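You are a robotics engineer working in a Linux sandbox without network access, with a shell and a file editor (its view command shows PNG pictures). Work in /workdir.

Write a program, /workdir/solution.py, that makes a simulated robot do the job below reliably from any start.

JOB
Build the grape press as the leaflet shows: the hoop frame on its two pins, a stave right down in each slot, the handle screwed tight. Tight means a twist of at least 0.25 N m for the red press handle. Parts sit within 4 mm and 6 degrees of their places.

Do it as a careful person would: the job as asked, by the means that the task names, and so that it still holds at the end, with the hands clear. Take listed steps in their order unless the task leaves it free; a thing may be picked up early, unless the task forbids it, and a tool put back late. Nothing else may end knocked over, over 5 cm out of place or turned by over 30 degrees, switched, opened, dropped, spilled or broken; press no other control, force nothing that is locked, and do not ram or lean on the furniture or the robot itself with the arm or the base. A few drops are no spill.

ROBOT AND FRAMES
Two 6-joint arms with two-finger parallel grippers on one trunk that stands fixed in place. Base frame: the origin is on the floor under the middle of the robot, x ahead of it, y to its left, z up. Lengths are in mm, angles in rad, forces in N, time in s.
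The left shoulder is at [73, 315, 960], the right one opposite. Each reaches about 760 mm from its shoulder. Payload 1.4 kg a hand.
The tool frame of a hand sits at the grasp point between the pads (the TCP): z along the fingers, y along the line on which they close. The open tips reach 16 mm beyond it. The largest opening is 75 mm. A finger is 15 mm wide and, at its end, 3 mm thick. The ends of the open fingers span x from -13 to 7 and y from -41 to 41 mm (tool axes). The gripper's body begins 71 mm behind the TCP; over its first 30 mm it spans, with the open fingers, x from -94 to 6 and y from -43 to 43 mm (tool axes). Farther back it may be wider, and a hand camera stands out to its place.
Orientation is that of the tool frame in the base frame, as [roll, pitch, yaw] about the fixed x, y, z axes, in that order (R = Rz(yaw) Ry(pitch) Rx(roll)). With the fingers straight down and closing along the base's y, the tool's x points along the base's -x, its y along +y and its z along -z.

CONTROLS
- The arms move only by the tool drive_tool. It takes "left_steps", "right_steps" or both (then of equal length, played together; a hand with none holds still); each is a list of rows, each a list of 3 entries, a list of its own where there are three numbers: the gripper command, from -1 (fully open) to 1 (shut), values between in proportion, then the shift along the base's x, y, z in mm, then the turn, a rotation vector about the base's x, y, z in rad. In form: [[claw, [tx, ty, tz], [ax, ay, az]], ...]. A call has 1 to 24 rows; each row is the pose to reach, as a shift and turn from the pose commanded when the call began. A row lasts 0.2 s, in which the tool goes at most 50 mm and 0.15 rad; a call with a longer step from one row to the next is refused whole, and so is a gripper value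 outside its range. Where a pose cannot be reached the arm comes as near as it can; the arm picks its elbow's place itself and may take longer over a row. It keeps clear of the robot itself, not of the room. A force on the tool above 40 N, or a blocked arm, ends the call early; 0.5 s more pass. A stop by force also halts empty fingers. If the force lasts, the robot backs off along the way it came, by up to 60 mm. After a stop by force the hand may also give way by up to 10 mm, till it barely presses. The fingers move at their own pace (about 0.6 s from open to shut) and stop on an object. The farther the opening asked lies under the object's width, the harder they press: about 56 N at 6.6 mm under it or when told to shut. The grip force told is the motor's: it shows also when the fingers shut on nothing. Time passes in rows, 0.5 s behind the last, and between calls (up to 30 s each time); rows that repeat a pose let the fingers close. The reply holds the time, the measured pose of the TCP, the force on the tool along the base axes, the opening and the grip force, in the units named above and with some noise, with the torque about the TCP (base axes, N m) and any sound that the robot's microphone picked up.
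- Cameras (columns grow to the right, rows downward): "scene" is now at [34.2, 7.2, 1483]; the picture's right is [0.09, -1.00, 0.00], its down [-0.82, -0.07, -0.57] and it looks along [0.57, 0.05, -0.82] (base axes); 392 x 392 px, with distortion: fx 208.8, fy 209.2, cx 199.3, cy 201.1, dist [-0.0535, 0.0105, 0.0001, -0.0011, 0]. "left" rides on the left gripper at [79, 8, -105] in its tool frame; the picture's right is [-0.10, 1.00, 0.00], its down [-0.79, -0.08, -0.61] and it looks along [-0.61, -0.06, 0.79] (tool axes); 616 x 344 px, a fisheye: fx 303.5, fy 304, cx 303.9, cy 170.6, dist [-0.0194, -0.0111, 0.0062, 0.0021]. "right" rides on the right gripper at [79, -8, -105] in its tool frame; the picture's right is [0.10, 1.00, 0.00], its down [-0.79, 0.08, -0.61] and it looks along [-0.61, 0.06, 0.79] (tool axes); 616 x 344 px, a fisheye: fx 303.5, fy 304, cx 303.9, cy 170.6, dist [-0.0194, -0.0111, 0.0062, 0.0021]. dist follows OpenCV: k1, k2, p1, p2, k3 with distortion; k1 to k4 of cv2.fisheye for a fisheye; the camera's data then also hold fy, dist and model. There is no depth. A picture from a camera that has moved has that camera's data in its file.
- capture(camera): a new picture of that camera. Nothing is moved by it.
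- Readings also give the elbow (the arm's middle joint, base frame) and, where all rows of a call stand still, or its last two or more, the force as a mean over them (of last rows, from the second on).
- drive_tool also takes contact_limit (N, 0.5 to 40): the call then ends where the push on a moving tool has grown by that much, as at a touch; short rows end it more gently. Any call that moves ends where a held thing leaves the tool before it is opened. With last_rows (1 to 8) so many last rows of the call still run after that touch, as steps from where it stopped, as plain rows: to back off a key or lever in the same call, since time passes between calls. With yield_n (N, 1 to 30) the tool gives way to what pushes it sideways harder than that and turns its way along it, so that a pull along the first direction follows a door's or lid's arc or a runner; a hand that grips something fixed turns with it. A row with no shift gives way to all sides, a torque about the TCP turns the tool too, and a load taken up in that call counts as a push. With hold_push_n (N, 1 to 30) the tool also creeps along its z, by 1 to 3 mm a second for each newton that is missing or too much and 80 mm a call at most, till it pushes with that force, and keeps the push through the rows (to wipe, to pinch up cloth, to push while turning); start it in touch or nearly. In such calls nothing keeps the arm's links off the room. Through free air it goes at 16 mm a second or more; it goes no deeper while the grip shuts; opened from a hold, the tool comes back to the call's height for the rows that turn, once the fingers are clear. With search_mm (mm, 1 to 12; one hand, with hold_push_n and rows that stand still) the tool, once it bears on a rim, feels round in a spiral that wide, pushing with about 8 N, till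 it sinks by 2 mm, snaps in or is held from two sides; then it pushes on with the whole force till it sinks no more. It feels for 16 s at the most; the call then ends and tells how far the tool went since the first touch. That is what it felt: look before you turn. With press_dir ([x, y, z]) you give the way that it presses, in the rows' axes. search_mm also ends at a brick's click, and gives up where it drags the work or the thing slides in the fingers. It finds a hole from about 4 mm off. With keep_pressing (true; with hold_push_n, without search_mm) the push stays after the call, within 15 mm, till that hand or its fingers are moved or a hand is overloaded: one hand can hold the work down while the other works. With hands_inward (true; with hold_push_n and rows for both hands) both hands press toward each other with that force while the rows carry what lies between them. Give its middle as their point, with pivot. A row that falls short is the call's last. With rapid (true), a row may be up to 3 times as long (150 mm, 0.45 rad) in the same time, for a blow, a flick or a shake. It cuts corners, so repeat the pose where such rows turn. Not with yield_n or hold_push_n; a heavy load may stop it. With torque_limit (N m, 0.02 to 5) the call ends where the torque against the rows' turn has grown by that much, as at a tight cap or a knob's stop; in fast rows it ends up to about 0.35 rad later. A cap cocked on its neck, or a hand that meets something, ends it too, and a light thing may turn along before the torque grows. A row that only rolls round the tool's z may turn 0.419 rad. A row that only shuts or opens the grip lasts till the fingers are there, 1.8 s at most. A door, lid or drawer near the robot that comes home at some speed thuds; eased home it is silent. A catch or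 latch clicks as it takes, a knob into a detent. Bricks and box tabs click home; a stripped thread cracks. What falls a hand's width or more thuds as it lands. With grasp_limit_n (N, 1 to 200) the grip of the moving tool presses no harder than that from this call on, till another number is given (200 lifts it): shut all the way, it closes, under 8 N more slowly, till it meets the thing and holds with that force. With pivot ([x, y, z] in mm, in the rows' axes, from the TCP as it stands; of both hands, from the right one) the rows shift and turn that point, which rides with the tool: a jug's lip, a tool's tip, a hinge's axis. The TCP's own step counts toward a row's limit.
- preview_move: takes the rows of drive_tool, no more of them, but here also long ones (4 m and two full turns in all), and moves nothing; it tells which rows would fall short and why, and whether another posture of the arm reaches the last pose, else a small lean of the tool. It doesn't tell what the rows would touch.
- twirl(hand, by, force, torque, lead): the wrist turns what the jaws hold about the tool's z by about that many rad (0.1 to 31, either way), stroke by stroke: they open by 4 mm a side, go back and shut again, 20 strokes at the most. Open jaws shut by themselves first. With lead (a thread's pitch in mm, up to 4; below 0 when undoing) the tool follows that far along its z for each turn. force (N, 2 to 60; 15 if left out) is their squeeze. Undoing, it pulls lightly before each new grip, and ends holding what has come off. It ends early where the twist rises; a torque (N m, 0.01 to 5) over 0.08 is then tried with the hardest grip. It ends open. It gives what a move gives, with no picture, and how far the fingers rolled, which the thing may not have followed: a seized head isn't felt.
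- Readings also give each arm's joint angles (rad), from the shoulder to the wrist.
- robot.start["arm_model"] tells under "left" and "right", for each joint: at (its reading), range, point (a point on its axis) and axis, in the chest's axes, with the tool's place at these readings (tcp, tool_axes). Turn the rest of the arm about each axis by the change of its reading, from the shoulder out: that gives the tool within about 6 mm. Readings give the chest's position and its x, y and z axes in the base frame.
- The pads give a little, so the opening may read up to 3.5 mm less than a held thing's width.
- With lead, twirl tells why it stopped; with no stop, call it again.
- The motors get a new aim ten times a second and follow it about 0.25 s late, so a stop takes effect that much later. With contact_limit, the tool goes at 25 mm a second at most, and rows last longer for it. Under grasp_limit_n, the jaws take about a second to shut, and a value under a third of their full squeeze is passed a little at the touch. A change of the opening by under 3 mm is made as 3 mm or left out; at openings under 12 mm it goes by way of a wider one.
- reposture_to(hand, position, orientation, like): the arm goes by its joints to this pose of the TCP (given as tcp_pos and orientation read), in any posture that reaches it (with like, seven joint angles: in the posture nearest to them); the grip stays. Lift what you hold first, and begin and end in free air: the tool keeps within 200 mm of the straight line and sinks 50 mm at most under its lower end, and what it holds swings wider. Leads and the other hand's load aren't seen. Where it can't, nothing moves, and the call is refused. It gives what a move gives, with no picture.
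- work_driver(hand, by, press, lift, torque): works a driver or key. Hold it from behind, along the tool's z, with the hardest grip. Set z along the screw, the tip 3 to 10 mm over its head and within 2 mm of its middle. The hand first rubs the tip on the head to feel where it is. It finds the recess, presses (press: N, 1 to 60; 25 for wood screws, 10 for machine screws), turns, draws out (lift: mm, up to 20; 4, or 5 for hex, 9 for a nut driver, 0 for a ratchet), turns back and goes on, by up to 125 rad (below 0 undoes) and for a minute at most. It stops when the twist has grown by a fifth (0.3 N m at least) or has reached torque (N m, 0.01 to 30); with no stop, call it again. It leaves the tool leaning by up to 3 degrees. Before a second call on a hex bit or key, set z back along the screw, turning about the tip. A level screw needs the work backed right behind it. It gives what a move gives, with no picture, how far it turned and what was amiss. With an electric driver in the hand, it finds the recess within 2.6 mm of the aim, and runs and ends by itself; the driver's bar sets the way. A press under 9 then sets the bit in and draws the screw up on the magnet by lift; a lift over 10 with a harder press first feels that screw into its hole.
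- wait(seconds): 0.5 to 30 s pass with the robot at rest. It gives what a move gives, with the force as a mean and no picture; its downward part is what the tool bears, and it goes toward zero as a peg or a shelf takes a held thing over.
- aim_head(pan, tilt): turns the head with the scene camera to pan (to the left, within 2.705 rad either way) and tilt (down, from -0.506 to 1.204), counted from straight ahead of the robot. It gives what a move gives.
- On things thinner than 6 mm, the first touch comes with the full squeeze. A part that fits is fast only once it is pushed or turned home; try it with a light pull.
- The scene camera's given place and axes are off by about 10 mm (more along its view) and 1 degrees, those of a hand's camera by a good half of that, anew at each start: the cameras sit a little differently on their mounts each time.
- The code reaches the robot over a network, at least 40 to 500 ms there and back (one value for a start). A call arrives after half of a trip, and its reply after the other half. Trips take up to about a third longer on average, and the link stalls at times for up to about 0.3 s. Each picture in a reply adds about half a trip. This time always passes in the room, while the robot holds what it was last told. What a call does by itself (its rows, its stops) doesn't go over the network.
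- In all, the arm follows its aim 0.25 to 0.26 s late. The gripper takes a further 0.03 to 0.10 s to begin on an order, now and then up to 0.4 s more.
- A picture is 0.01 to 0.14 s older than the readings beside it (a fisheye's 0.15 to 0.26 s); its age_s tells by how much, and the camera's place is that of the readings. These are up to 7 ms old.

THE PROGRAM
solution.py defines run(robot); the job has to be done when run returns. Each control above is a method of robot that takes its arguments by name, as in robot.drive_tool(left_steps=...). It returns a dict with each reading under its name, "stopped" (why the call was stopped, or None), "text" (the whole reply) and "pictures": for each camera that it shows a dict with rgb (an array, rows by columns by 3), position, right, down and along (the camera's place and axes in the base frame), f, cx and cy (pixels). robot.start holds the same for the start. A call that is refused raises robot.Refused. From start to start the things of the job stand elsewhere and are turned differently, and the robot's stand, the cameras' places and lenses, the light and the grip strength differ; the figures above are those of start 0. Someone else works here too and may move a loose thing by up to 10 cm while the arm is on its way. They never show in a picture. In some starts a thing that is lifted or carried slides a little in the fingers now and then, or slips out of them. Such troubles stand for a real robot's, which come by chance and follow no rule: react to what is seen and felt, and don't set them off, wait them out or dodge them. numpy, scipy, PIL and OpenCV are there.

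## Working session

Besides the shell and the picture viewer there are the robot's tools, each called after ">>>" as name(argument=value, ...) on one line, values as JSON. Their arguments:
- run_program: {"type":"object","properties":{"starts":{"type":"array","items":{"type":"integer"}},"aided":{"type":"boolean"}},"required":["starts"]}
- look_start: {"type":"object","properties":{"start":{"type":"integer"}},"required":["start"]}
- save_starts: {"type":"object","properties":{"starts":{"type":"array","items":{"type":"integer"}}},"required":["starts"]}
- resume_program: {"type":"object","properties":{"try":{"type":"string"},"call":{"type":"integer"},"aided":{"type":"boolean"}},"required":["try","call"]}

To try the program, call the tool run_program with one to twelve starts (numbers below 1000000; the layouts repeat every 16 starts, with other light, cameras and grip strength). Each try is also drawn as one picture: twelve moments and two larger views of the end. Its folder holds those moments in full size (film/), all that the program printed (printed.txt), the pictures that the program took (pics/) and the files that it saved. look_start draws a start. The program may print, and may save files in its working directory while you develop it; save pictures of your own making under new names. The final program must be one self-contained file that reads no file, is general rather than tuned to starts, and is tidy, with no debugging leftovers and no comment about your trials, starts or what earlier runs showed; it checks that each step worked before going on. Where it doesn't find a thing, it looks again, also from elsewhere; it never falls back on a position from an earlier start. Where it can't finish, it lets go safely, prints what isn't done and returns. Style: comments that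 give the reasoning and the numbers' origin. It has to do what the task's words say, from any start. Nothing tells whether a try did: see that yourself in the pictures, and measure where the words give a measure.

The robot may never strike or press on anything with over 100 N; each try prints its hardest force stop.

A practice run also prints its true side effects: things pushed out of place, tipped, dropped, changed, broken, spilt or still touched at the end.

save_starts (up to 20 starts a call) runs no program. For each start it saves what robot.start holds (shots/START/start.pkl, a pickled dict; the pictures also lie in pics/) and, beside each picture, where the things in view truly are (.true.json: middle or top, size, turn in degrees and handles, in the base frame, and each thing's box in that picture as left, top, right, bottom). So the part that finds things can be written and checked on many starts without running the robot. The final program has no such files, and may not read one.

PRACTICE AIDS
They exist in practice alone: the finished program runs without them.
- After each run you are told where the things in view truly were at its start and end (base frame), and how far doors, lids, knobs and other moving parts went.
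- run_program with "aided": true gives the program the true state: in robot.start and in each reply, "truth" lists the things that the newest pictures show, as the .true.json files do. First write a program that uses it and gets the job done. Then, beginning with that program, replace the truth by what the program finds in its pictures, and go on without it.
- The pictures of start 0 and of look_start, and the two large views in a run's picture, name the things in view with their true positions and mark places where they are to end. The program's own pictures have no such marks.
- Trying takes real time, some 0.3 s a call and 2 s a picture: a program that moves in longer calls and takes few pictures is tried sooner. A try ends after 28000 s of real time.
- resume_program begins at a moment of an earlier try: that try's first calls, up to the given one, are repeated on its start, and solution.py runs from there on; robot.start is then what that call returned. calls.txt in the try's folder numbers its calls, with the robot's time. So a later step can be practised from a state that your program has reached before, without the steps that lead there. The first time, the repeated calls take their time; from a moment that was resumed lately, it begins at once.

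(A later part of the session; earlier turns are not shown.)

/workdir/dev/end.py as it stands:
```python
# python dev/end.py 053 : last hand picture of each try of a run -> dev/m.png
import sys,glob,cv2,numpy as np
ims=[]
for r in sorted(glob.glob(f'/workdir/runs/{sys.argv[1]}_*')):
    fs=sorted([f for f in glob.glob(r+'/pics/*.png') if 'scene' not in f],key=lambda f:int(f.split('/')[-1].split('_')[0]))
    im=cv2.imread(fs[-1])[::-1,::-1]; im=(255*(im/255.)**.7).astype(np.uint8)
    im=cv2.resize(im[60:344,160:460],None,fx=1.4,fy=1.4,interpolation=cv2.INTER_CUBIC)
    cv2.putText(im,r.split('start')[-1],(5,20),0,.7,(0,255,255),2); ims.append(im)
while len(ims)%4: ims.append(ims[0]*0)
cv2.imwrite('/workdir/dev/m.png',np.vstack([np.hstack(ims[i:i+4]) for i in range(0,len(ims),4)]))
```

>>> run_program(starts=[416,417,418,419,421,422,424,426,427,428,429,431])

```text
start 416: the program ran to its end; ended at 1462 s after 764 calls; force stops 0; side effects: none; picture: runs/105_start416/film.png
truly, at the start (base frame, mm): grape press base middle [635.0, 61.0, 830.0], turned -88.0 degrees; steel strainer middle [707.0, -171.0, 751.0], turned -100.0 degrees; round pressing board middle [751.0, -352.0, 755.0], turned 110.0 degrees; pressing block middle [510.0, -376.0, 749.0], turned 18.0 degrees; pressing block middle [412.0, 48.0, 749.0], turned -118.0 degrees; pressing block middle [496.0, -135.0, 749.0], turned 86.0 degrees; brass thrust collar middle [557.0, -173.0, 751.0], turned 102.0 degrees; slotted hoop frame middle [629.0, 327.0, 782.0], turned -104.0 degrees; oak stave middle [435.0, 449.0, 802.0], turned -93.0 degrees; oak stave middle [432.0, 407.0, 802.0], turned -93.0 degrees; oak stave middle [430.0, 365.0, 802.0], turned -93.0 degrees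; oak stave middle [428.0, 323.0, 802.0], turned -93.0 degrees; oak stave middle [425.0, 281.0, 802.0], turned -93.0 degrees; oak stave middle [423.0, 239.0, 802.0], turned -93.0 degrees; oak stave middle [487.0, 446.0, 802.0], turned -93.0 degrees; oak stave middle [484.0, 404.0, 802.0], turned -93.0 degrees
truly, at the end (base frame, mm): grape press base middle [487.0, 60.0, 830.0], turned -88.0 degrees; steel strainer middle [497.0, 61.0, 785.0], turned -69.0 degrees; round pressing board middle [499.0, 62.0, 811.0], turned 152.0 degrees; pressing block middle [497.0, 62.0, 853.0], turned 1.0 degrees; pressing block middle [499.0, 61.0, 871.0], turned -90.0 degrees; pressing block middle [497.0, 62.0, 835.0], turned 92.0 degrees; brass thrust collar middle [498.0, 61.0, 891.0], turned 130.0 degrees; slotted hoop frame middle [498.0, 61.0, 816.0], turned -88.0 degrees; oak stave middle [500.0, -6.0, 832.0], turned -178.0 degrees; oak stave middle [558.0, 30.0, 832.0], turned -118.0 degrees; oak stave middle [555.0, 98.0, 832.0], turned -58.0 degrees; oak stave middle [495.0, 129.0, 832.0], turned -178.0 degrees; oak stave middle [438.0, 93.0, 832.0], turned -118.0 degrees; oak stave middle [440.0, 26.0, 832.0], turned -58.0 degrees; oak stave middle [534.0, 4.0, 832.0], turned -148.0 degrees; oak stave middle [566.0, 64.0, 832.0], turned -88.0 degrees
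strainer: stopped in row 9 (right hand): the held thing left the tool; the commanded pose is now the measured one
The press is built.

start 417: the program ran to its end; ended at 1085 s after 525 calls; force stops 0; side effects: none; picture: runs/105_start417/film.png
truly, at the start (base frame, mm): grape press base middle [658.0, 88.0, 830.0], turned -86.0 degrees; steel strainer middle [754.0, -110.0, 751.0], turned -83.0 degrees; round pressing board middle [732.0, -276.0, 755.0], turned -52.0 degrees; pressing block middle [621.0, -101.0, 749.0], turned -72.0 degrees; pressing block middle [521.0, -101.0, 749.0], turned -100.0 degrees; pressing block middle [456.0, -93.0, 749.0], turned 81.0 degrees; brass thrust collar middle [569.0, -322.0, 751.0], turned -170.0 degrees; slotted hoop frame middle [694.0, 389.0, 782.0], turned -69.0 degrees; oak stave middle [468.0, 490.0, 802.0], turned -86.0 degrees; oak stave middle [471.0, 448.0, 802.0], turned -86.0 degrees; oak stave middle [474.0, 406.0, 802.0], turned -86.0 degrees; oak stave middle [477.0, 364.0, 802.0], turned -86.0 degrees; oak stave middle [480.0, 322.0, 802.0], turned -86.0 degrees; oak stave middle [483.0, 280.0, 802.0], turned -86.0 degrees; oak stave middle [519.0, 493.0, 802.0], turned -86.0 degrees; oak stave middle [523.0, 452.0, 802.0], turned -86.0 degrees
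truly, at the end (base frame, mm): grape press base middle [531.0, 101.0, 830.0], turned -88.0 degrees; steel strainer middle [541.0, 103.0, 785.0], turned -81.0 degrees; round pressing board middle [543.0, 101.0, 811.0], turned -29.0 degrees; pressing block middle [543.0, 102.0, 871.0], turned -140.0 degrees; pressing block middle [542.0, 103.0, 835.0], turned 44.0 degrees; pressing block middle [543.0, 103.0, 853.0], turned 136.0 degrees; brass thrust collar middle [569.0, -322.0, 751.0], turned -170.0 degrees; slotted hoop frame middle [694.0, 389.0, 782.0], turned -69.0 degrees; oak stave middle [468.0, 490.0, 802.0], turned -86.0 degrees; oak stave middle [471.0, 448.0, 802.0], turned -86.0 degrees; oak stave middle [474.0, 406.0, 802.0], turned -86.0 degrees; oak stave middle [477.0, 364.0, 802.0], turned -86.0 degrees; oak stave middle [480.0, 322.0, 802.0], turned -86.0 degrees; oak stave middle [483.0, 280.0, 802.0], turned -86.0 degrees; oak stave middle [519.0, 493.0, 802.0], turned -86.0 degrees; oak stave middle [523.0, 452.0, 802.0], turned -86.0 degrees
block 3: the blocks do not stay in line
block 3: the block is not to be seen where it should be
block 3: the block is not to be seen where it should be
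block 3: the block is not to be seen where it should be
block 3: the block is not to be seen where it should be
block 3: the block is not to be seen where it should be
block 3: the block is not to be seen where it should be
block 3: the block is not to be seen where it should be
Not done: block 3, frame, blocks in line, stave 1, stave 2, stave 3, stave 4, stave 5, stave 6, stave 7, stave 8, stave 9, stave 10, stave 11, stave 12, blocks in line, collar, blocks in line, handle, handle tight, top block in line

start 418: the program ran to its end; ended at 1453 s after 753 calls; force stops 0; side effects: none; picture: runs/105_start418/film.png
truly, at the start (base frame, mm): grape press base middle [494.0, 52.0, 830.0], turned -96.0 degrees; steel strainer middle [563.0, -190.0, 751.0], turned -117.0 degrees; round pressing board middle [544.0, -385.0, 755.0], turned 178.0 degrees; pressing block middle [306.0, 70.0, 749.0], turned -83.0 degrees; pressing block middle [443.0, -150.0, 749.0], turned -101.0 degrees; pressing block middle [308.0, -155.0, 749.0], turned -89.0 degrees; brass thrust collar middle [406.0, -384.0, 751.0], turned -57.0 degrees; slotted hoop frame middle [544.0, 310.0, 782.0], turned -98.0 degrees; oak stave middle [340.0, 461.0, 802.0], turned -92.0 degrees; oak stave middle [338.0, 419.0, 802.0], turned -92.0 degrees; oak stave middle [337.0, 377.0, 802.0], turned -92.0 degrees; oak stave middle [335.0, 335.0, 802.0], turned -92.0 degrees; oak stave middle [334.0, 293.0, 802.0], turned -92.0 degrees; oak stave middle [332.0, 251.0, 802.0], turned -92.0 degrees; oak stave middle [392.0, 459.0, 802.0], turned -92.0 degrees; oak stave middle [390.0, 417.0, 802.0], turned -92.0 degrees
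truly, at the end (base frame, mm): grape press base middle [438.0, 41.0, 830.0], turned -95.0 degrees; steel strainer middle [448.0, 40.0, 785.0], turned -85.0 degrees; round pressing board middle [448.0, 40.0, 811.0], turned -134.0 degrees; pressing block middle [450.0, 42.0, 871.0], turned -95.0 degrees; pressing block middle [449.0, 39.0, 835.0], turned -95.0 degrees; pressing block middle [449.0, 40.0, 853.0], turned -6.0 degrees; brass thrust collar middle [450.0, 41.0, 891.0], turned -6.0 degrees; slotted hoop frame middle [449.0, 41.0, 816.0], turned 85.0 degrees; oak stave middle [443.0, -27.0, 832.0], turned 175.0 degrees; oak stave middle [505.0, 1.0, 832.0], turned -125.0 degrees; oak stave middle [511.0, 69.0, 832.0], turned 115.0 degrees; oak stave middle [456.0, 109.0, 832.0], turned 175.0 degrees; oak stave middle [394.0, 80.0, 832.0], turned -125.0 degrees; oak stave middle [388.0, 12.0, 832.0], turned -65.0 degrees; oak stave middle [478.0, -21.0, 832.0], turned -155.0 degrees; oak stave middle [517.0, 35.0, 832.0], turned -95.0 degrees
block 2: stopped in row 6 (left hand): the held thing left the tool; the commanded pose is now the measured one
block 3: stopped in row 6 (left hand): the held thing left the tool; the commanded pose is now the measured one
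The press is built.

start 419: the program ran to its end; ended at 1900 s after 777 calls; force stops 0; side effects: none; picture: runs/105_start419/film.png
truly, at the start (base frame, mm): grape press base middle [573.0, 50.0, 830.0], turned -92.0 degrees; steel strainer middle [632.0, -168.0, 751.0], turned -90.0 degrees; round pressing board middle [674.0, -317.0, 755.0], turned -89.0 degrees; pressing block middle [736.0, -188.0, 749.0], turned -96.0 degrees; pressing block middle [544.0, -409.0, 749.0], turned -111.0 degrees; pressing block middle [455.0, -247.0, 749.0], turned -3.0 degrees; brass thrust collar middle [522.0, -111.0, 751.0], turned -147.0 degrees; slotted hoop frame middle [664.0, 348.0, 782.0], turned -75.0 degrees; oak stave middle [413.0, 473.0, 802.0], turned -85.0 degrees; oak stave middle [417.0, 431.0, 802.0], turned -85.0 degrees; oak stave middle [420.0, 390.0, 802.0], turned -85.0 degrees; oak stave middle [424.0, 348.0, 802.0], turned -85.0 degrees; oak stave middle [427.0, 306.0, 802.0], turned -85.0 degrees; oak stave middle [431.0, 264.0, 802.0], turned -85.0 degrees; oak stave middle [465.0, 478.0, 802.0], turned -85.0 degrees; oak stave middle [469.0, 436.0, 802.0], turned -85.0 degrees
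truly, at the end (base frame, mm): grape press base middle [491.0, 50.0, 830.0], turned -92.0 degrees; steel strainer middle [501.0, 49.0, 785.0], turned -73.0 degrees; round pressing board middle [502.0, 50.0, 811.0], turned -50.0 degrees; pressing block middle [502.0, 50.0, 871.0], turned -91.0 degrees; pressing block middle [500.0, 50.0, 853.0], turned 179.0 degrees; pressing block middle [500.0, 51.0, 835.0], turned 89.0 degrees; brass thrust collar middle [502.0, 50.0, 891.0], turned -123.0 degrees; slotted hoop frame middle [502.0, 51.0, 816.0], turned 88.0 degrees; oak stave middle [499.0, -17.0, 832.0], turned 178.0 degrees; oak stave middle [559.0, 15.0, 832.0], turned -122.0 degrees; oak stave middle [561.0, 83.0, 832.0], turned -62.0 degrees; oak stave middle [504.0, 119.0, 832.0], turned 178.0 degrees; oak stave middle [444.0, 87.0, 832.0], turned -122.0 degrees; oak stave middle [442.0, 19.0, 832.0], turned -62.0 degrees; oak stave middle [533.0, -9.0, 832.0], turned -152.0 degrees; oak stave middle [569.0, 49.0, 832.0], turned -92.0 degrees
The press is built.

start 421: the program ran to its end; ended at 1501 s after 795 calls; force stops 0; side effects: none; picture: runs/105_start421/film.png
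truly, at the start (base frame, mm): grape press base middle [570.0, 1.0, 830.0], turned -180.0 degrees; steel strainer middle [619.0, -247.0, 751.0], turned 168.0 degrees; round pressing board middle [706.0, -440.0, 755.0], turned 52.0 degrees; pressing block middle [517.0, -194.0, 749.0], turned -92.0 degrees; pressing block middle [452.0, -208.0, 749.0], turned -85.0 degrees; pressing block middle [367.0, -199.0, 749.0], turned -76.0 degrees; brass thrust collar middle [408.0, -81.0, 751.0], turned 113.0 degrees; slotted hoop frame middle [604.0, 275.0, 782.0], turned -79.0 degrees; oak stave middle [417.0, 380.0, 802.0], turned -91.0 degrees; oak stave middle [417.0, 338.0, 802.0], turned -91.0 degrees; oak stave middle [417.0, 296.0, 802.0], turned -91.0 degrees; oak stave middle [416.0, 254.0, 802.0], turned -91.0 degrees; oak stave middle [416.0, 212.0, 802.0], turned -91.0 degrees; oak stave middle [415.0, 170.0, 802.0], turned -91.0 degrees; oak stave middle [469.0, 380.0, 802.0], turned -91.0 degrees; oak stave middle [469.0, 338.0, 802.0], turned -91.0 degrees
truly, at the end (base frame, mm): grape press base middle [444.0, -8.0, 830.0], turned 176.0 degrees; steel strainer middle [442.0, -19.0, 785.0], turned -155.0 degrees; round pressing board middle [444.0, -18.0, 811.0], turned 98.0 degrees; pressing block middle [443.0, -18.0, 871.0], turned 177.0 degrees; pressing block middle [443.0, -18.0, 835.0], turned 177.0 degrees; pressing block middle [442.0, -18.0, 853.0], turned -94.0 degrees; brass thrust collar middle [442.0, -19.0, 891.0], turned 117.0 degrees; slotted hoop frame middle [443.0, -18.0, 816.0], turned -4.0 degrees; oak stave middle [375.0, -14.0, 832.0], turned -94.0 degrees; oak stave middle [406.0, -75.0, 832.0], turned 146.0 degrees; oak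 stave middle [473.0, -79.0, 832.0], turned -154.0 degrees; oak stave middle [511.0, -23.0, 832.0], turned -94.0 degrees; oak stave middle [481.0, 38.0, 832.0], turned -34.0 degrees; oak stave middle [413.0, 42.0, 832.0], turned -154.0 degrees; oak stave middle [382.0, -48.0, 832.0], turned 116.0 degrees; oak stave middle [439.0, -86.0, 832.0], turned 176.0 degrees
The press is built.

start 422: the program ran to its end; ended at 1524 s after 781 calls; force stops 0; side effects: none; picture: runs/105_start422/film.png
truly, at the start (base frame, mm): grape press base middle [479.0, 3.0, 830.0], turned -87.0 degrees; steel strainer middle [622.0, -216.0, 751.0], turned -93.0 degrees; round pressing board middle [600.0, -350.0, 755.0], turned -90.0 degrees; pressing block middle [745.0, -374.0, 749.0], turned 125.0 degrees; pressing block middle [382.0, -182.0, 749.0], turned -94.0 degrees; pressing block middle [448.0, -310.0, 749.0], turned -82.0 degrees; brass thrust collar middle [515.0, -209.0, 751.0], turned 67.0 degrees; slotted hoop frame middle [566.0, 287.0, 782.0], turned -96.0 degrees; oak stave middle [371.0, 402.0, 802.0], turned -90.0 degrees; oak stave middle [371.0, 360.0, 802.0], turned -90.0 degrees; oak stave middle [371.0, 318.0, 802.0], turned -90.0 degrees; oak stave middle [371.0, 276.0, 802.0], turned -90.0 degrees; oak stave middle [371.0, 234.0, 802.0], turned -90.0 degrees; oak stave middle [371.0, 192.0, 802.0], turned -90.0 degrees; oak stave middle [423.0, 402.0, 802.0], turned -90.0 degrees; oak stave middle [423.0, 360.0, 802.0], turned -90.0 degrees
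truly, at the end (base frame, mm): grape press base middle [442.0, 7.0, 830.0], turned -88.0 degrees; steel strainer middle [453.0, 7.0, 785.0], turned -78.0 degrees; round pressing board middle [452.0, 6.0, 811.0], turned -51.0 degrees; pressing block middle [454.0, 6.0, 871.0], turned -90.0 degrees; pressing block middle [453.0, 5.0, 835.0], turned -89.0 degrees; pressing block middle [454.0, 6.0, 853.0], turned -2.0 degrees; brass thrust collar middle [454.0, 6.0, 891.0], turned 89.0 degrees; slotted hoop frame middle [453.0, 7.0, 816.0], turned -88.0 degrees; oak stave middle [455.0, -61.0, 832.0], turned -178.0 degrees; oak stave middle [513.0, -25.0, 832.0], turned -118.0 degrees; oak stave middle [511.0, 43.0, 832.0], turned 122.0 degrees; oak stave middle [451.0, 75.0, 832.0], turned -178.0 degrees; oak stave middle [393.0, 39.0, 832.0], turned -118.0 degrees; oak stave middle [395.0, -29.0, 832.0], turned -58.0 degrees; oak stave middle [489.0, -51.0, 832.0], turned -148.0 degrees; oak stave middle [521.0, 9.0, 832.0], turned -88.0 degrees
The press is built.

start 424: the program ran to its end; ended at 1466 s after 740 calls; force stops 0; side effects: none; picture: runs/105_start424/film.png
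truly, at the start (base frame, mm): grape press base middle [584.0, 41.0, 830.0], turned -92.0 degrees; steel strainer middle [594.0, -207.0, 751.0], turned -77.0 degrees; round pressing board middle [620.0, -389.0, 755.0], turned -74.0 degrees; pressing block middle [441.0, -275.0, 749.0], turned -46.0 degrees; pressing block middle [453.0, -162.0, 749.0], turned -115.0 degrees; pressing block middle [384.0, -103.0, 749.0], turned -92.0 degrees; brass thrust collar middle [489.0, -405.0, 751.0], turned 98.0 degrees; slotted hoop frame middle [588.0, 312.0, 782.0], turned -87.0 degrees; oak stave middle [371.0, 436.0, 802.0], turned -86.0 degrees; oak stave middle [374.0, 394.0, 802.0], turned -86.0 degrees; oak stave middle [377.0, 352.0, 802.0], turned -86.0 degrees; oak stave middle [380.0, 310.0, 802.0], turned -86.0 degrees; oak stave middle [384.0, 268.0, 802.0], turned -86.0 degrees; oak stave middle [387.0, 226.0, 802.0], turned -86.0 degrees; oak stave middle [423.0, 440.0, 802.0], turned -86.0 degrees; oak stave middle [426.0, 398.0, 802.0], turned -86.0 degrees
truly, at the end (base frame, mm): grape press base middle [438.0, 21.0, 830.0], turned -89.0 degrees; steel strainer middle [448.0, 21.0, 785.0], turned -53.0 degrees; round pressing board middle [448.0, 21.0, 811.0], turned -37.0 degrees; pressing block middle [450.0, 20.0, 853.0], turned 2.0 degrees; pressing block middle [448.0, 20.0, 835.0], turned -88.0 degrees; pressing block middle [450.0, 22.0, 871.0], turned -89.0 degrees; brass thrust collar middle [450.0, 20.0, 891.0], turned 152.0 degrees; slotted hoop frame middle [449.0, 22.0, 816.0], turned 91.0 degrees; oak stave middle [449.0, -46.0, 832.0], turned -179.0 degrees; oak stave middle [508.0, -11.0, 832.0], turned -119.0 degrees; oak stave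 middle [507.0, 57.0, 832.0], turned -59.0 degrees; oak stave middle [447.0, 89.0, 832.0], turned -179.0 degrees; oak stave middle [389.0, 55.0, 832.0], turned -119.0 degrees; oak stave middle [391.0, -14.0, 832.0], turned -59.0 degrees; oak stave middle [483.0, -37.0, 832.0], turned -149.0 degrees; oak stave middle [516.0, 23.0, 832.0], turned -89.0 degrees
The press is built.

start 426: the program ran to its end; ended at 1609 s after 766 calls; force stops 0; side effects: none; picture: runs/105_start426/film.png
truly, at the start (base frame, mm): grape press base middle [527.0, -7.0, 830.0], turned -96.0 degrees; steel strainer middle [620.0, -208.0, 751.0], turned -97.0 degrees; round pressing board middle [702.0, -409.0, 755.0], turned -30.0 degrees; pressing block middle [499.0, -209.0, 749.0], turned -93.0 degrees; pressing block middle [434.0, -223.0, 749.0], turned -90.0 degrees; pressing block middle [350.0, -171.0, 749.0], turned 88.0 degrees; brass thrust collar middle [543.0, -335.0, 751.0], turned -169.0 degrees; slotted hoop frame middle [606.0, 295.0, 782.0], turned -95.0 degrees; oak stave middle [408.0, 384.0, 802.0], turned -90.0 degrees; oak stave middle [408.0, 342.0, 802.0], turned -90.0 degrees; oak stave middle [407.0, 300.0, 802.0], turned -90.0 degrees; oak stave middle [407.0, 258.0, 802.0], turned -90.0 degrees; oak stave middle [407.0, 216.0, 802.0], turned -90.0 degrees; oak stave middle [407.0, 174.0, 802.0], turned -90.0 degrees; oak stave middle [460.0, 384.0, 802.0], turned -90.0 degrees; oak stave middle [460.0, 342.0, 802.0], turned -90.0 degrees
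truly, at the end (base frame, mm): grape press base middle [457.0, 7.0, 830.0], turned -97.0 degrees; round pressing board middle [466.0, 5.0, 811.0], turned 8.0 degrees; pressing block middle [466.0, 6.0, 853.0], turned 173.0 degrees; pressing block middle [467.0, 7.0, 871.0], turned -99.0 degrees; pressing block middle [466.0, 6.0, 835.0], turned 86.0 degrees; brass thrust collar middle [466.0, 6.0, 891.0], turned -128.0 degrees; slotted hoop frame middle [467.0, 6.0, 816.0], turned -97.0 degrees; oak stave middle [458.0, -61.0, 832.0], turned 173.0 degrees; oak stave middle [521.0, -35.0, 832.0], turned -127.0 degrees; oak stave middle [530.0, 32.0, 832.0], turned -67.0 degrees; oak stave middle [508.0, 60.0, 832.0], turned -37.0 degrees; oak stave middle [413.0, 47.0, 832.0], turned -127.0 degrees; oak stave middle [405.0, -21.0, 832.0], turned -67.0 degrees; oak stave middle [493.0, -57.0, 832.0], turned -157.0 degrees; oak stave middle [534.0, -3.0, 832.0], turned -97.0 degrees; oak stave middle [475.0, 73.0, 832.0], turned 173.0 degrees
The press is built.

start 427: the program ran to its end; ended at 1602 s after 789 calls; force stops 0; side effects: none; picture: runs/105_start427/film.png
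truly, at the start (base frame, mm): grape press base middle [586.0, -104.0, 830.0], turned -98.0 degrees; steel strainer middle [670.0, -305.0, 751.0], turned -90.0 degrees; round pressing board middle [757.0, -455.0, 755.0], turned 54.0 degrees; pressing block middle [554.0, -309.0, 749.0], turned -83.0 degrees; pressing block middle [498.0, -295.0, 749.0], turned -90.0 degrees; pressing block middle [420.0, -299.0, 749.0], turned 100.0 degrees; brass thrust collar middle [622.0, -464.0, 751.0], turned -73.0 degrees; slotted hoop frame middle [655.0, 157.0, 782.0], turned -95.0 degrees; oak stave middle [461.0, 312.0, 802.0], turned -93.0 degrees; oak stave middle [458.0, 270.0, 802.0], turned -93.0 degrees; oak stave middle [456.0, 228.0, 802.0], turned -93.0 degrees; oak stave middle [454.0, 186.0, 802.0], turned -93.0 degrees; oak stave middle [452.0, 144.0, 802.0], turned -93.0 degrees; oak stave middle [450.0, 102.0, 802.0], turned -93.0 degrees; oak stave middle [512.0, 309.0, 802.0], turned -93.0 degrees; oak stave middle [510.0, 267.0, 802.0], turned -93.0 degrees
truly, at the end (base frame, mm): grape press base middle [480.0, -59.0, 830.0], turned -106.0 degrees; steel strainer middle [489.0, -62.0, 785.0], turned -58.0 degrees; round pressing board middle [489.0, -62.0, 811.0], turned 90.0 degrees; pressing block middle [492.0, -62.0, 871.0], turned 73.0 degrees; pressing block middle [490.0, -61.0, 835.0], turned -105.0 degrees; pressing block middle [490.0, -61.0, 853.0], turned 164.0 degrees; brass thrust collar middle [490.0, -61.0, 891.0], turned -27.0 degrees; slotted hoop frame middle [490.0, -61.0, 816.0], turned -105.0 degrees; oak stave middle [507.0, -127.0, 832.0], turned -165.0 degrees; oak stave middle [556.0, -79.0, 832.0], turned -105.0 degrees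; oak stave middle [472.0, -127.0, 832.0], turned -16.0 degrees; oak stave middle [538.0, -14.0, 832.0], turned -45.0 degrees; oak stave middle [443.0, -13.0, 832.0], turned -135.0 degrees; oak stave middle [424.0, -78.0, 832.0], turned -75.0 degrees; oak stave middle [538.0, -110.0, 832.0], turned -135.0 degrees; oak stave middle [556.0, -45.0, 832.0], turned -75.0 degrees
frame: the left arm did not get to its place
stave 6: stopped in row 6 (left hand): the held thing left the tool; the commanded pose is now the measured one
The press is built.

start 428: the program ran to its end; ended at 1645 s after 841 calls; force stops 0; side effects: none; picture: runs/105_start428/film.png
truly, at the start (base frame, mm): grape press base middle [476.0, -50.0, 830.0], turned -90.0 degrees; steel strainer middle [555.0, -268.0, 751.0], turned -88.0 degrees; round pressing board middle [640.0, -463.0, 755.0], turned -24.0 degrees; pressing block middle [659.0, -28.0, 749.0], turned -63.0 degrees; pressing block middle [394.0, -265.0, 749.0], turned -115.0 degrees; pressing block middle [308.0, -72.0, 749.0], turned 93.0 degrees; brass thrust collar middle [678.0, -342.0, 751.0], turned -121.0 degrees; slotted hoop frame middle [554.0, 218.0, 782.0], turned -93.0 degrees; oak stave middle [354.0, 343.0, 802.0], turned -95.0 degrees; oak stave middle [350.0, 302.0, 802.0], turned -95.0 degrees; oak stave middle [347.0, 260.0, 802.0], turned -95.0 degrees; oak stave middle [343.0, 218.0, 802.0], turned -95.0 degrees; oak stave middle [340.0, 176.0, 802.0], turned -95.0 degrees; oak stave middle [336.0, 134.0, 802.0], turned -95.0 degrees; oak stave middle [405.0, 339.0, 802.0], turned -95.0 degrees; oak stave middle [402.0, 297.0, 802.0], turned -95.0 degrees
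truly, at the end (base frame, mm): grape press base middle [411.0, -38.0, 830.0], turned -94.0 degrees; steel strainer middle [421.0, -39.0, 785.0], turned -55.0 degrees; round pressing board middle [421.0, -39.0, 811.0], turned 24.0 degrees; pressing block middle [422.0, -39.0, 871.0], turned 87.0 degrees; pressing block middle [421.0, -39.0, 835.0], turned -95.0 degrees; pressing block middle [422.0, -38.0, 853.0], turned -6.0 degrees; brass thrust collar middle [422.0, -39.0, 891.0], turned -73.0 degrees; slotted hoop frame middle [422.0, -38.0, 816.0], turned -94.0 degrees; oak stave middle [416.0, -106.0, 832.0], turned 175.0 degrees; oak stave middle [478.0, -77.0, 832.0], turned -125.0 degrees; oak stave middle [483.0, -9.0, 832.0], turned -65.0 degrees; oak stave middle [426.0, 29.0, 832.0], turned 176.0 degrees; oak stave middle [365.0, 0.0, 832.0], turned -124.0 degrees; oak stave middle [360.0, -68.0, 832.0], turned -64.0 degrees; oak stave middle [451.0, -99.0, 832.0], turned -154.0 degrees; oak stave middle [489.0, -44.0, 832.0], turned -94.0 degrees
block 3: the left arm did not get to its place
frame: stopped in row 7 (left hand): the held thing left the tool; the commanded pose is now the measured one
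collar: stopped in row 6 (right hand): the held thing left the tool; the commanded pose is now the measured one
The press is built.

start 429: the program ran to its end; ended at 1604 s after 695 calls; force stops 0; side effects: none; picture: runs/105_start429/film.png
truly, at the start (base frame, mm): grape press base middle [530.0, 59.0, 830.0], turned -93.0 degrees; steel strainer middle [606.0, -188.0, 751.0], turned 96.0 degrees; round pressing board middle [595.0, -357.0, 755.0], turned -180.0 degrees; pressing block middle [483.0, -143.0, 749.0], turned -92.0 degrees; pressing block middle [396.0, -157.0, 749.0], turned -73.0 degrees; pressing block middle [313.0, -83.0, 749.0], turned -95.0 degrees; brass thrust collar middle [355.0, -254.0, 751.0], turned 13.0 degrees; slotted hoop frame middle [565.0, 329.0, 782.0], turned -91.0 degrees; oak stave middle [321.0, 440.0, 802.0], turned -87.0 degrees; oak stave middle [324.0, 398.0, 802.0], turned -87.0 degrees; oak stave middle [326.0, 356.0, 802.0], turned -87.0 degrees; oak stave middle [328.0, 314.0, 802.0], turned -87.0 degrees; oak stave middle [331.0, 272.0, 802.0], turned -87.0 degrees; oak stave middle [333.0, 230.0, 802.0], turned -87.0 degrees; oak stave middle [373.0, 443.0, 802.0], turned -87.0 degrees; oak stave middle [375.0, 401.0, 802.0], turned -87.0 degrees
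truly, at the end (base frame, mm): grape press base middle [441.0, 38.0, 830.0], turned -92.0 degrees; round pressing board middle [450.0, 38.0, 811.0], turned -128.0 degrees; pressing block middle [452.0, 39.0, 835.0], turned -91.0 degrees; pressing block middle [453.0, 39.0, 871.0], turned -92.0 degrees; pressing block middle [451.0, 39.0, 853.0], turned -1.0 degrees; brass thrust collar middle [451.0, 38.0, 891.0], turned 52.0 degrees; slotted hoop frame middle [452.0, 38.0, 816.0], turned 88.0 degrees; oak stave middle [450.0, -30.0, 832.0], turned 179.0 degrees; oak stave middle [509.0, 3.0, 832.0], turned -122.0 degrees; oak stave middle [512.0, 71.0, 832.0], turned 119.0 degrees; oak stave middle [454.0, 106.0, 832.0], turned 179.0 degrees; oak stave middle [394.0, 74.0, 832.0], turned -121.0 degrees; oak stave middle [392.0, 6.0, 832.0], turned -61.0 degrees; oak stave middle [484.0, -22.0, 832.0], turned -152.0 degrees; oak stave middle [520.0, 37.0, 832.0], turned -92.0 degrees; oak stave middle [488.0, 96.0, 832.0], turned 148.0 degrees
The press is built.

start 431: the program ran to its end; ended at 1465 s after 730 calls; force stops 0; side effects: none; picture: runs/105_start431/film.png
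truly, at the start (base frame, mm): grape press base middle [520.0, 97.0, 830.0], turned -96.0 degrees; steel strainer middle [633.0, -109.0, 751.0], turned -96.0 degrees; round pressing board middle [665.0, -349.0, 755.0], turned 72.0 degrees; pressing block middle [552.0, -234.0, 749.0], turned -172.0 degrees; pressing block middle [496.0, -93.0, 749.0], turned -127.0 degrees; pressing block middle [389.0, -116.0, 749.0], turned -73.0 degrees; brass thrust collar middle [386.0, -243.0, 751.0], turned 110.0 degrees; slotted hoop frame middle [605.0, 374.0, 782.0], turned -96.0 degrees; oak stave middle [385.0, 529.0, 802.0], turned -88.0 degrees; oak stave middle [387.0, 487.0, 802.0], turned -88.0 degrees; oak stave middle [388.0, 445.0, 802.0], turned -88.0 degrees; oak stave middle [389.0, 403.0, 802.0], turned -88.0 degrees; oak stave middle [390.0, 361.0, 802.0], turned -88.0 degrees; oak stave middle [391.0, 319.0, 802.0], turned -88.0 degrees; oak stave middle [437.0, 530.0, 802.0], turned -88.0 degrees; oak stave middle [439.0, 488.0, 802.0], turned -88.0 degrees
truly, at the end (base frame, mm): grape press base middle [446.0, 83.0, 830.0], turned -96.0 degrees; round pressing board middle [456.0, 82.0, 811.0], turned 109.0 degrees; pressing block middle [459.0, 82.0, 871.0], turned -96.0 degrees; pressing block middle [457.0, 83.0, 835.0], turned -96.0 degrees; pressing block middle [459.0, 82.0, 853.0], turned -6.0 degrees; brass thrust collar middle [459.0, 81.0, 891.0], turned 142.0 degrees; slotted hoop frame middle [457.0, 83.0, 816.0], turned 84.0 degrees; oak stave middle [450.0, 15.0, 832.0], turned 174.0 degrees; oak stave middle [512.0, 43.0, 832.0], turned -126.0 degrees; oak stave middle [519.0, 110.0, 832.0], turned -66.0 degrees; oak stave middle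 [465.0, 150.0, 832.0], turned 174.0 degrees; oak stave middle [402.0, 122.0, 832.0], turned -126.0 degrees; oak stave middle [395.0, 55.0, 832.0], turned -66.0 degrees; oak stave middle [485.0, 20.0, 832.0], turned -156.0 degrees; oak stave middle [524.0, 75.0, 832.0], turned -96.0 degrees; oak stave middle [497.0, 138.0, 832.0], turned 144.0 degrees
collar: stopped in row 6 (right hand): the held thing left the tool; the commanded pose is now the measured one
The press is built.
```

```bash
cd /workdir && cmp solution.py /tmp/solution_105.py && echo same && python dev/end.py 105 && cp dev/m.png dev/end105.png && python dev/pv.py 105_start417 150 400 1 0.5 9
```

```text
same
153 153
```

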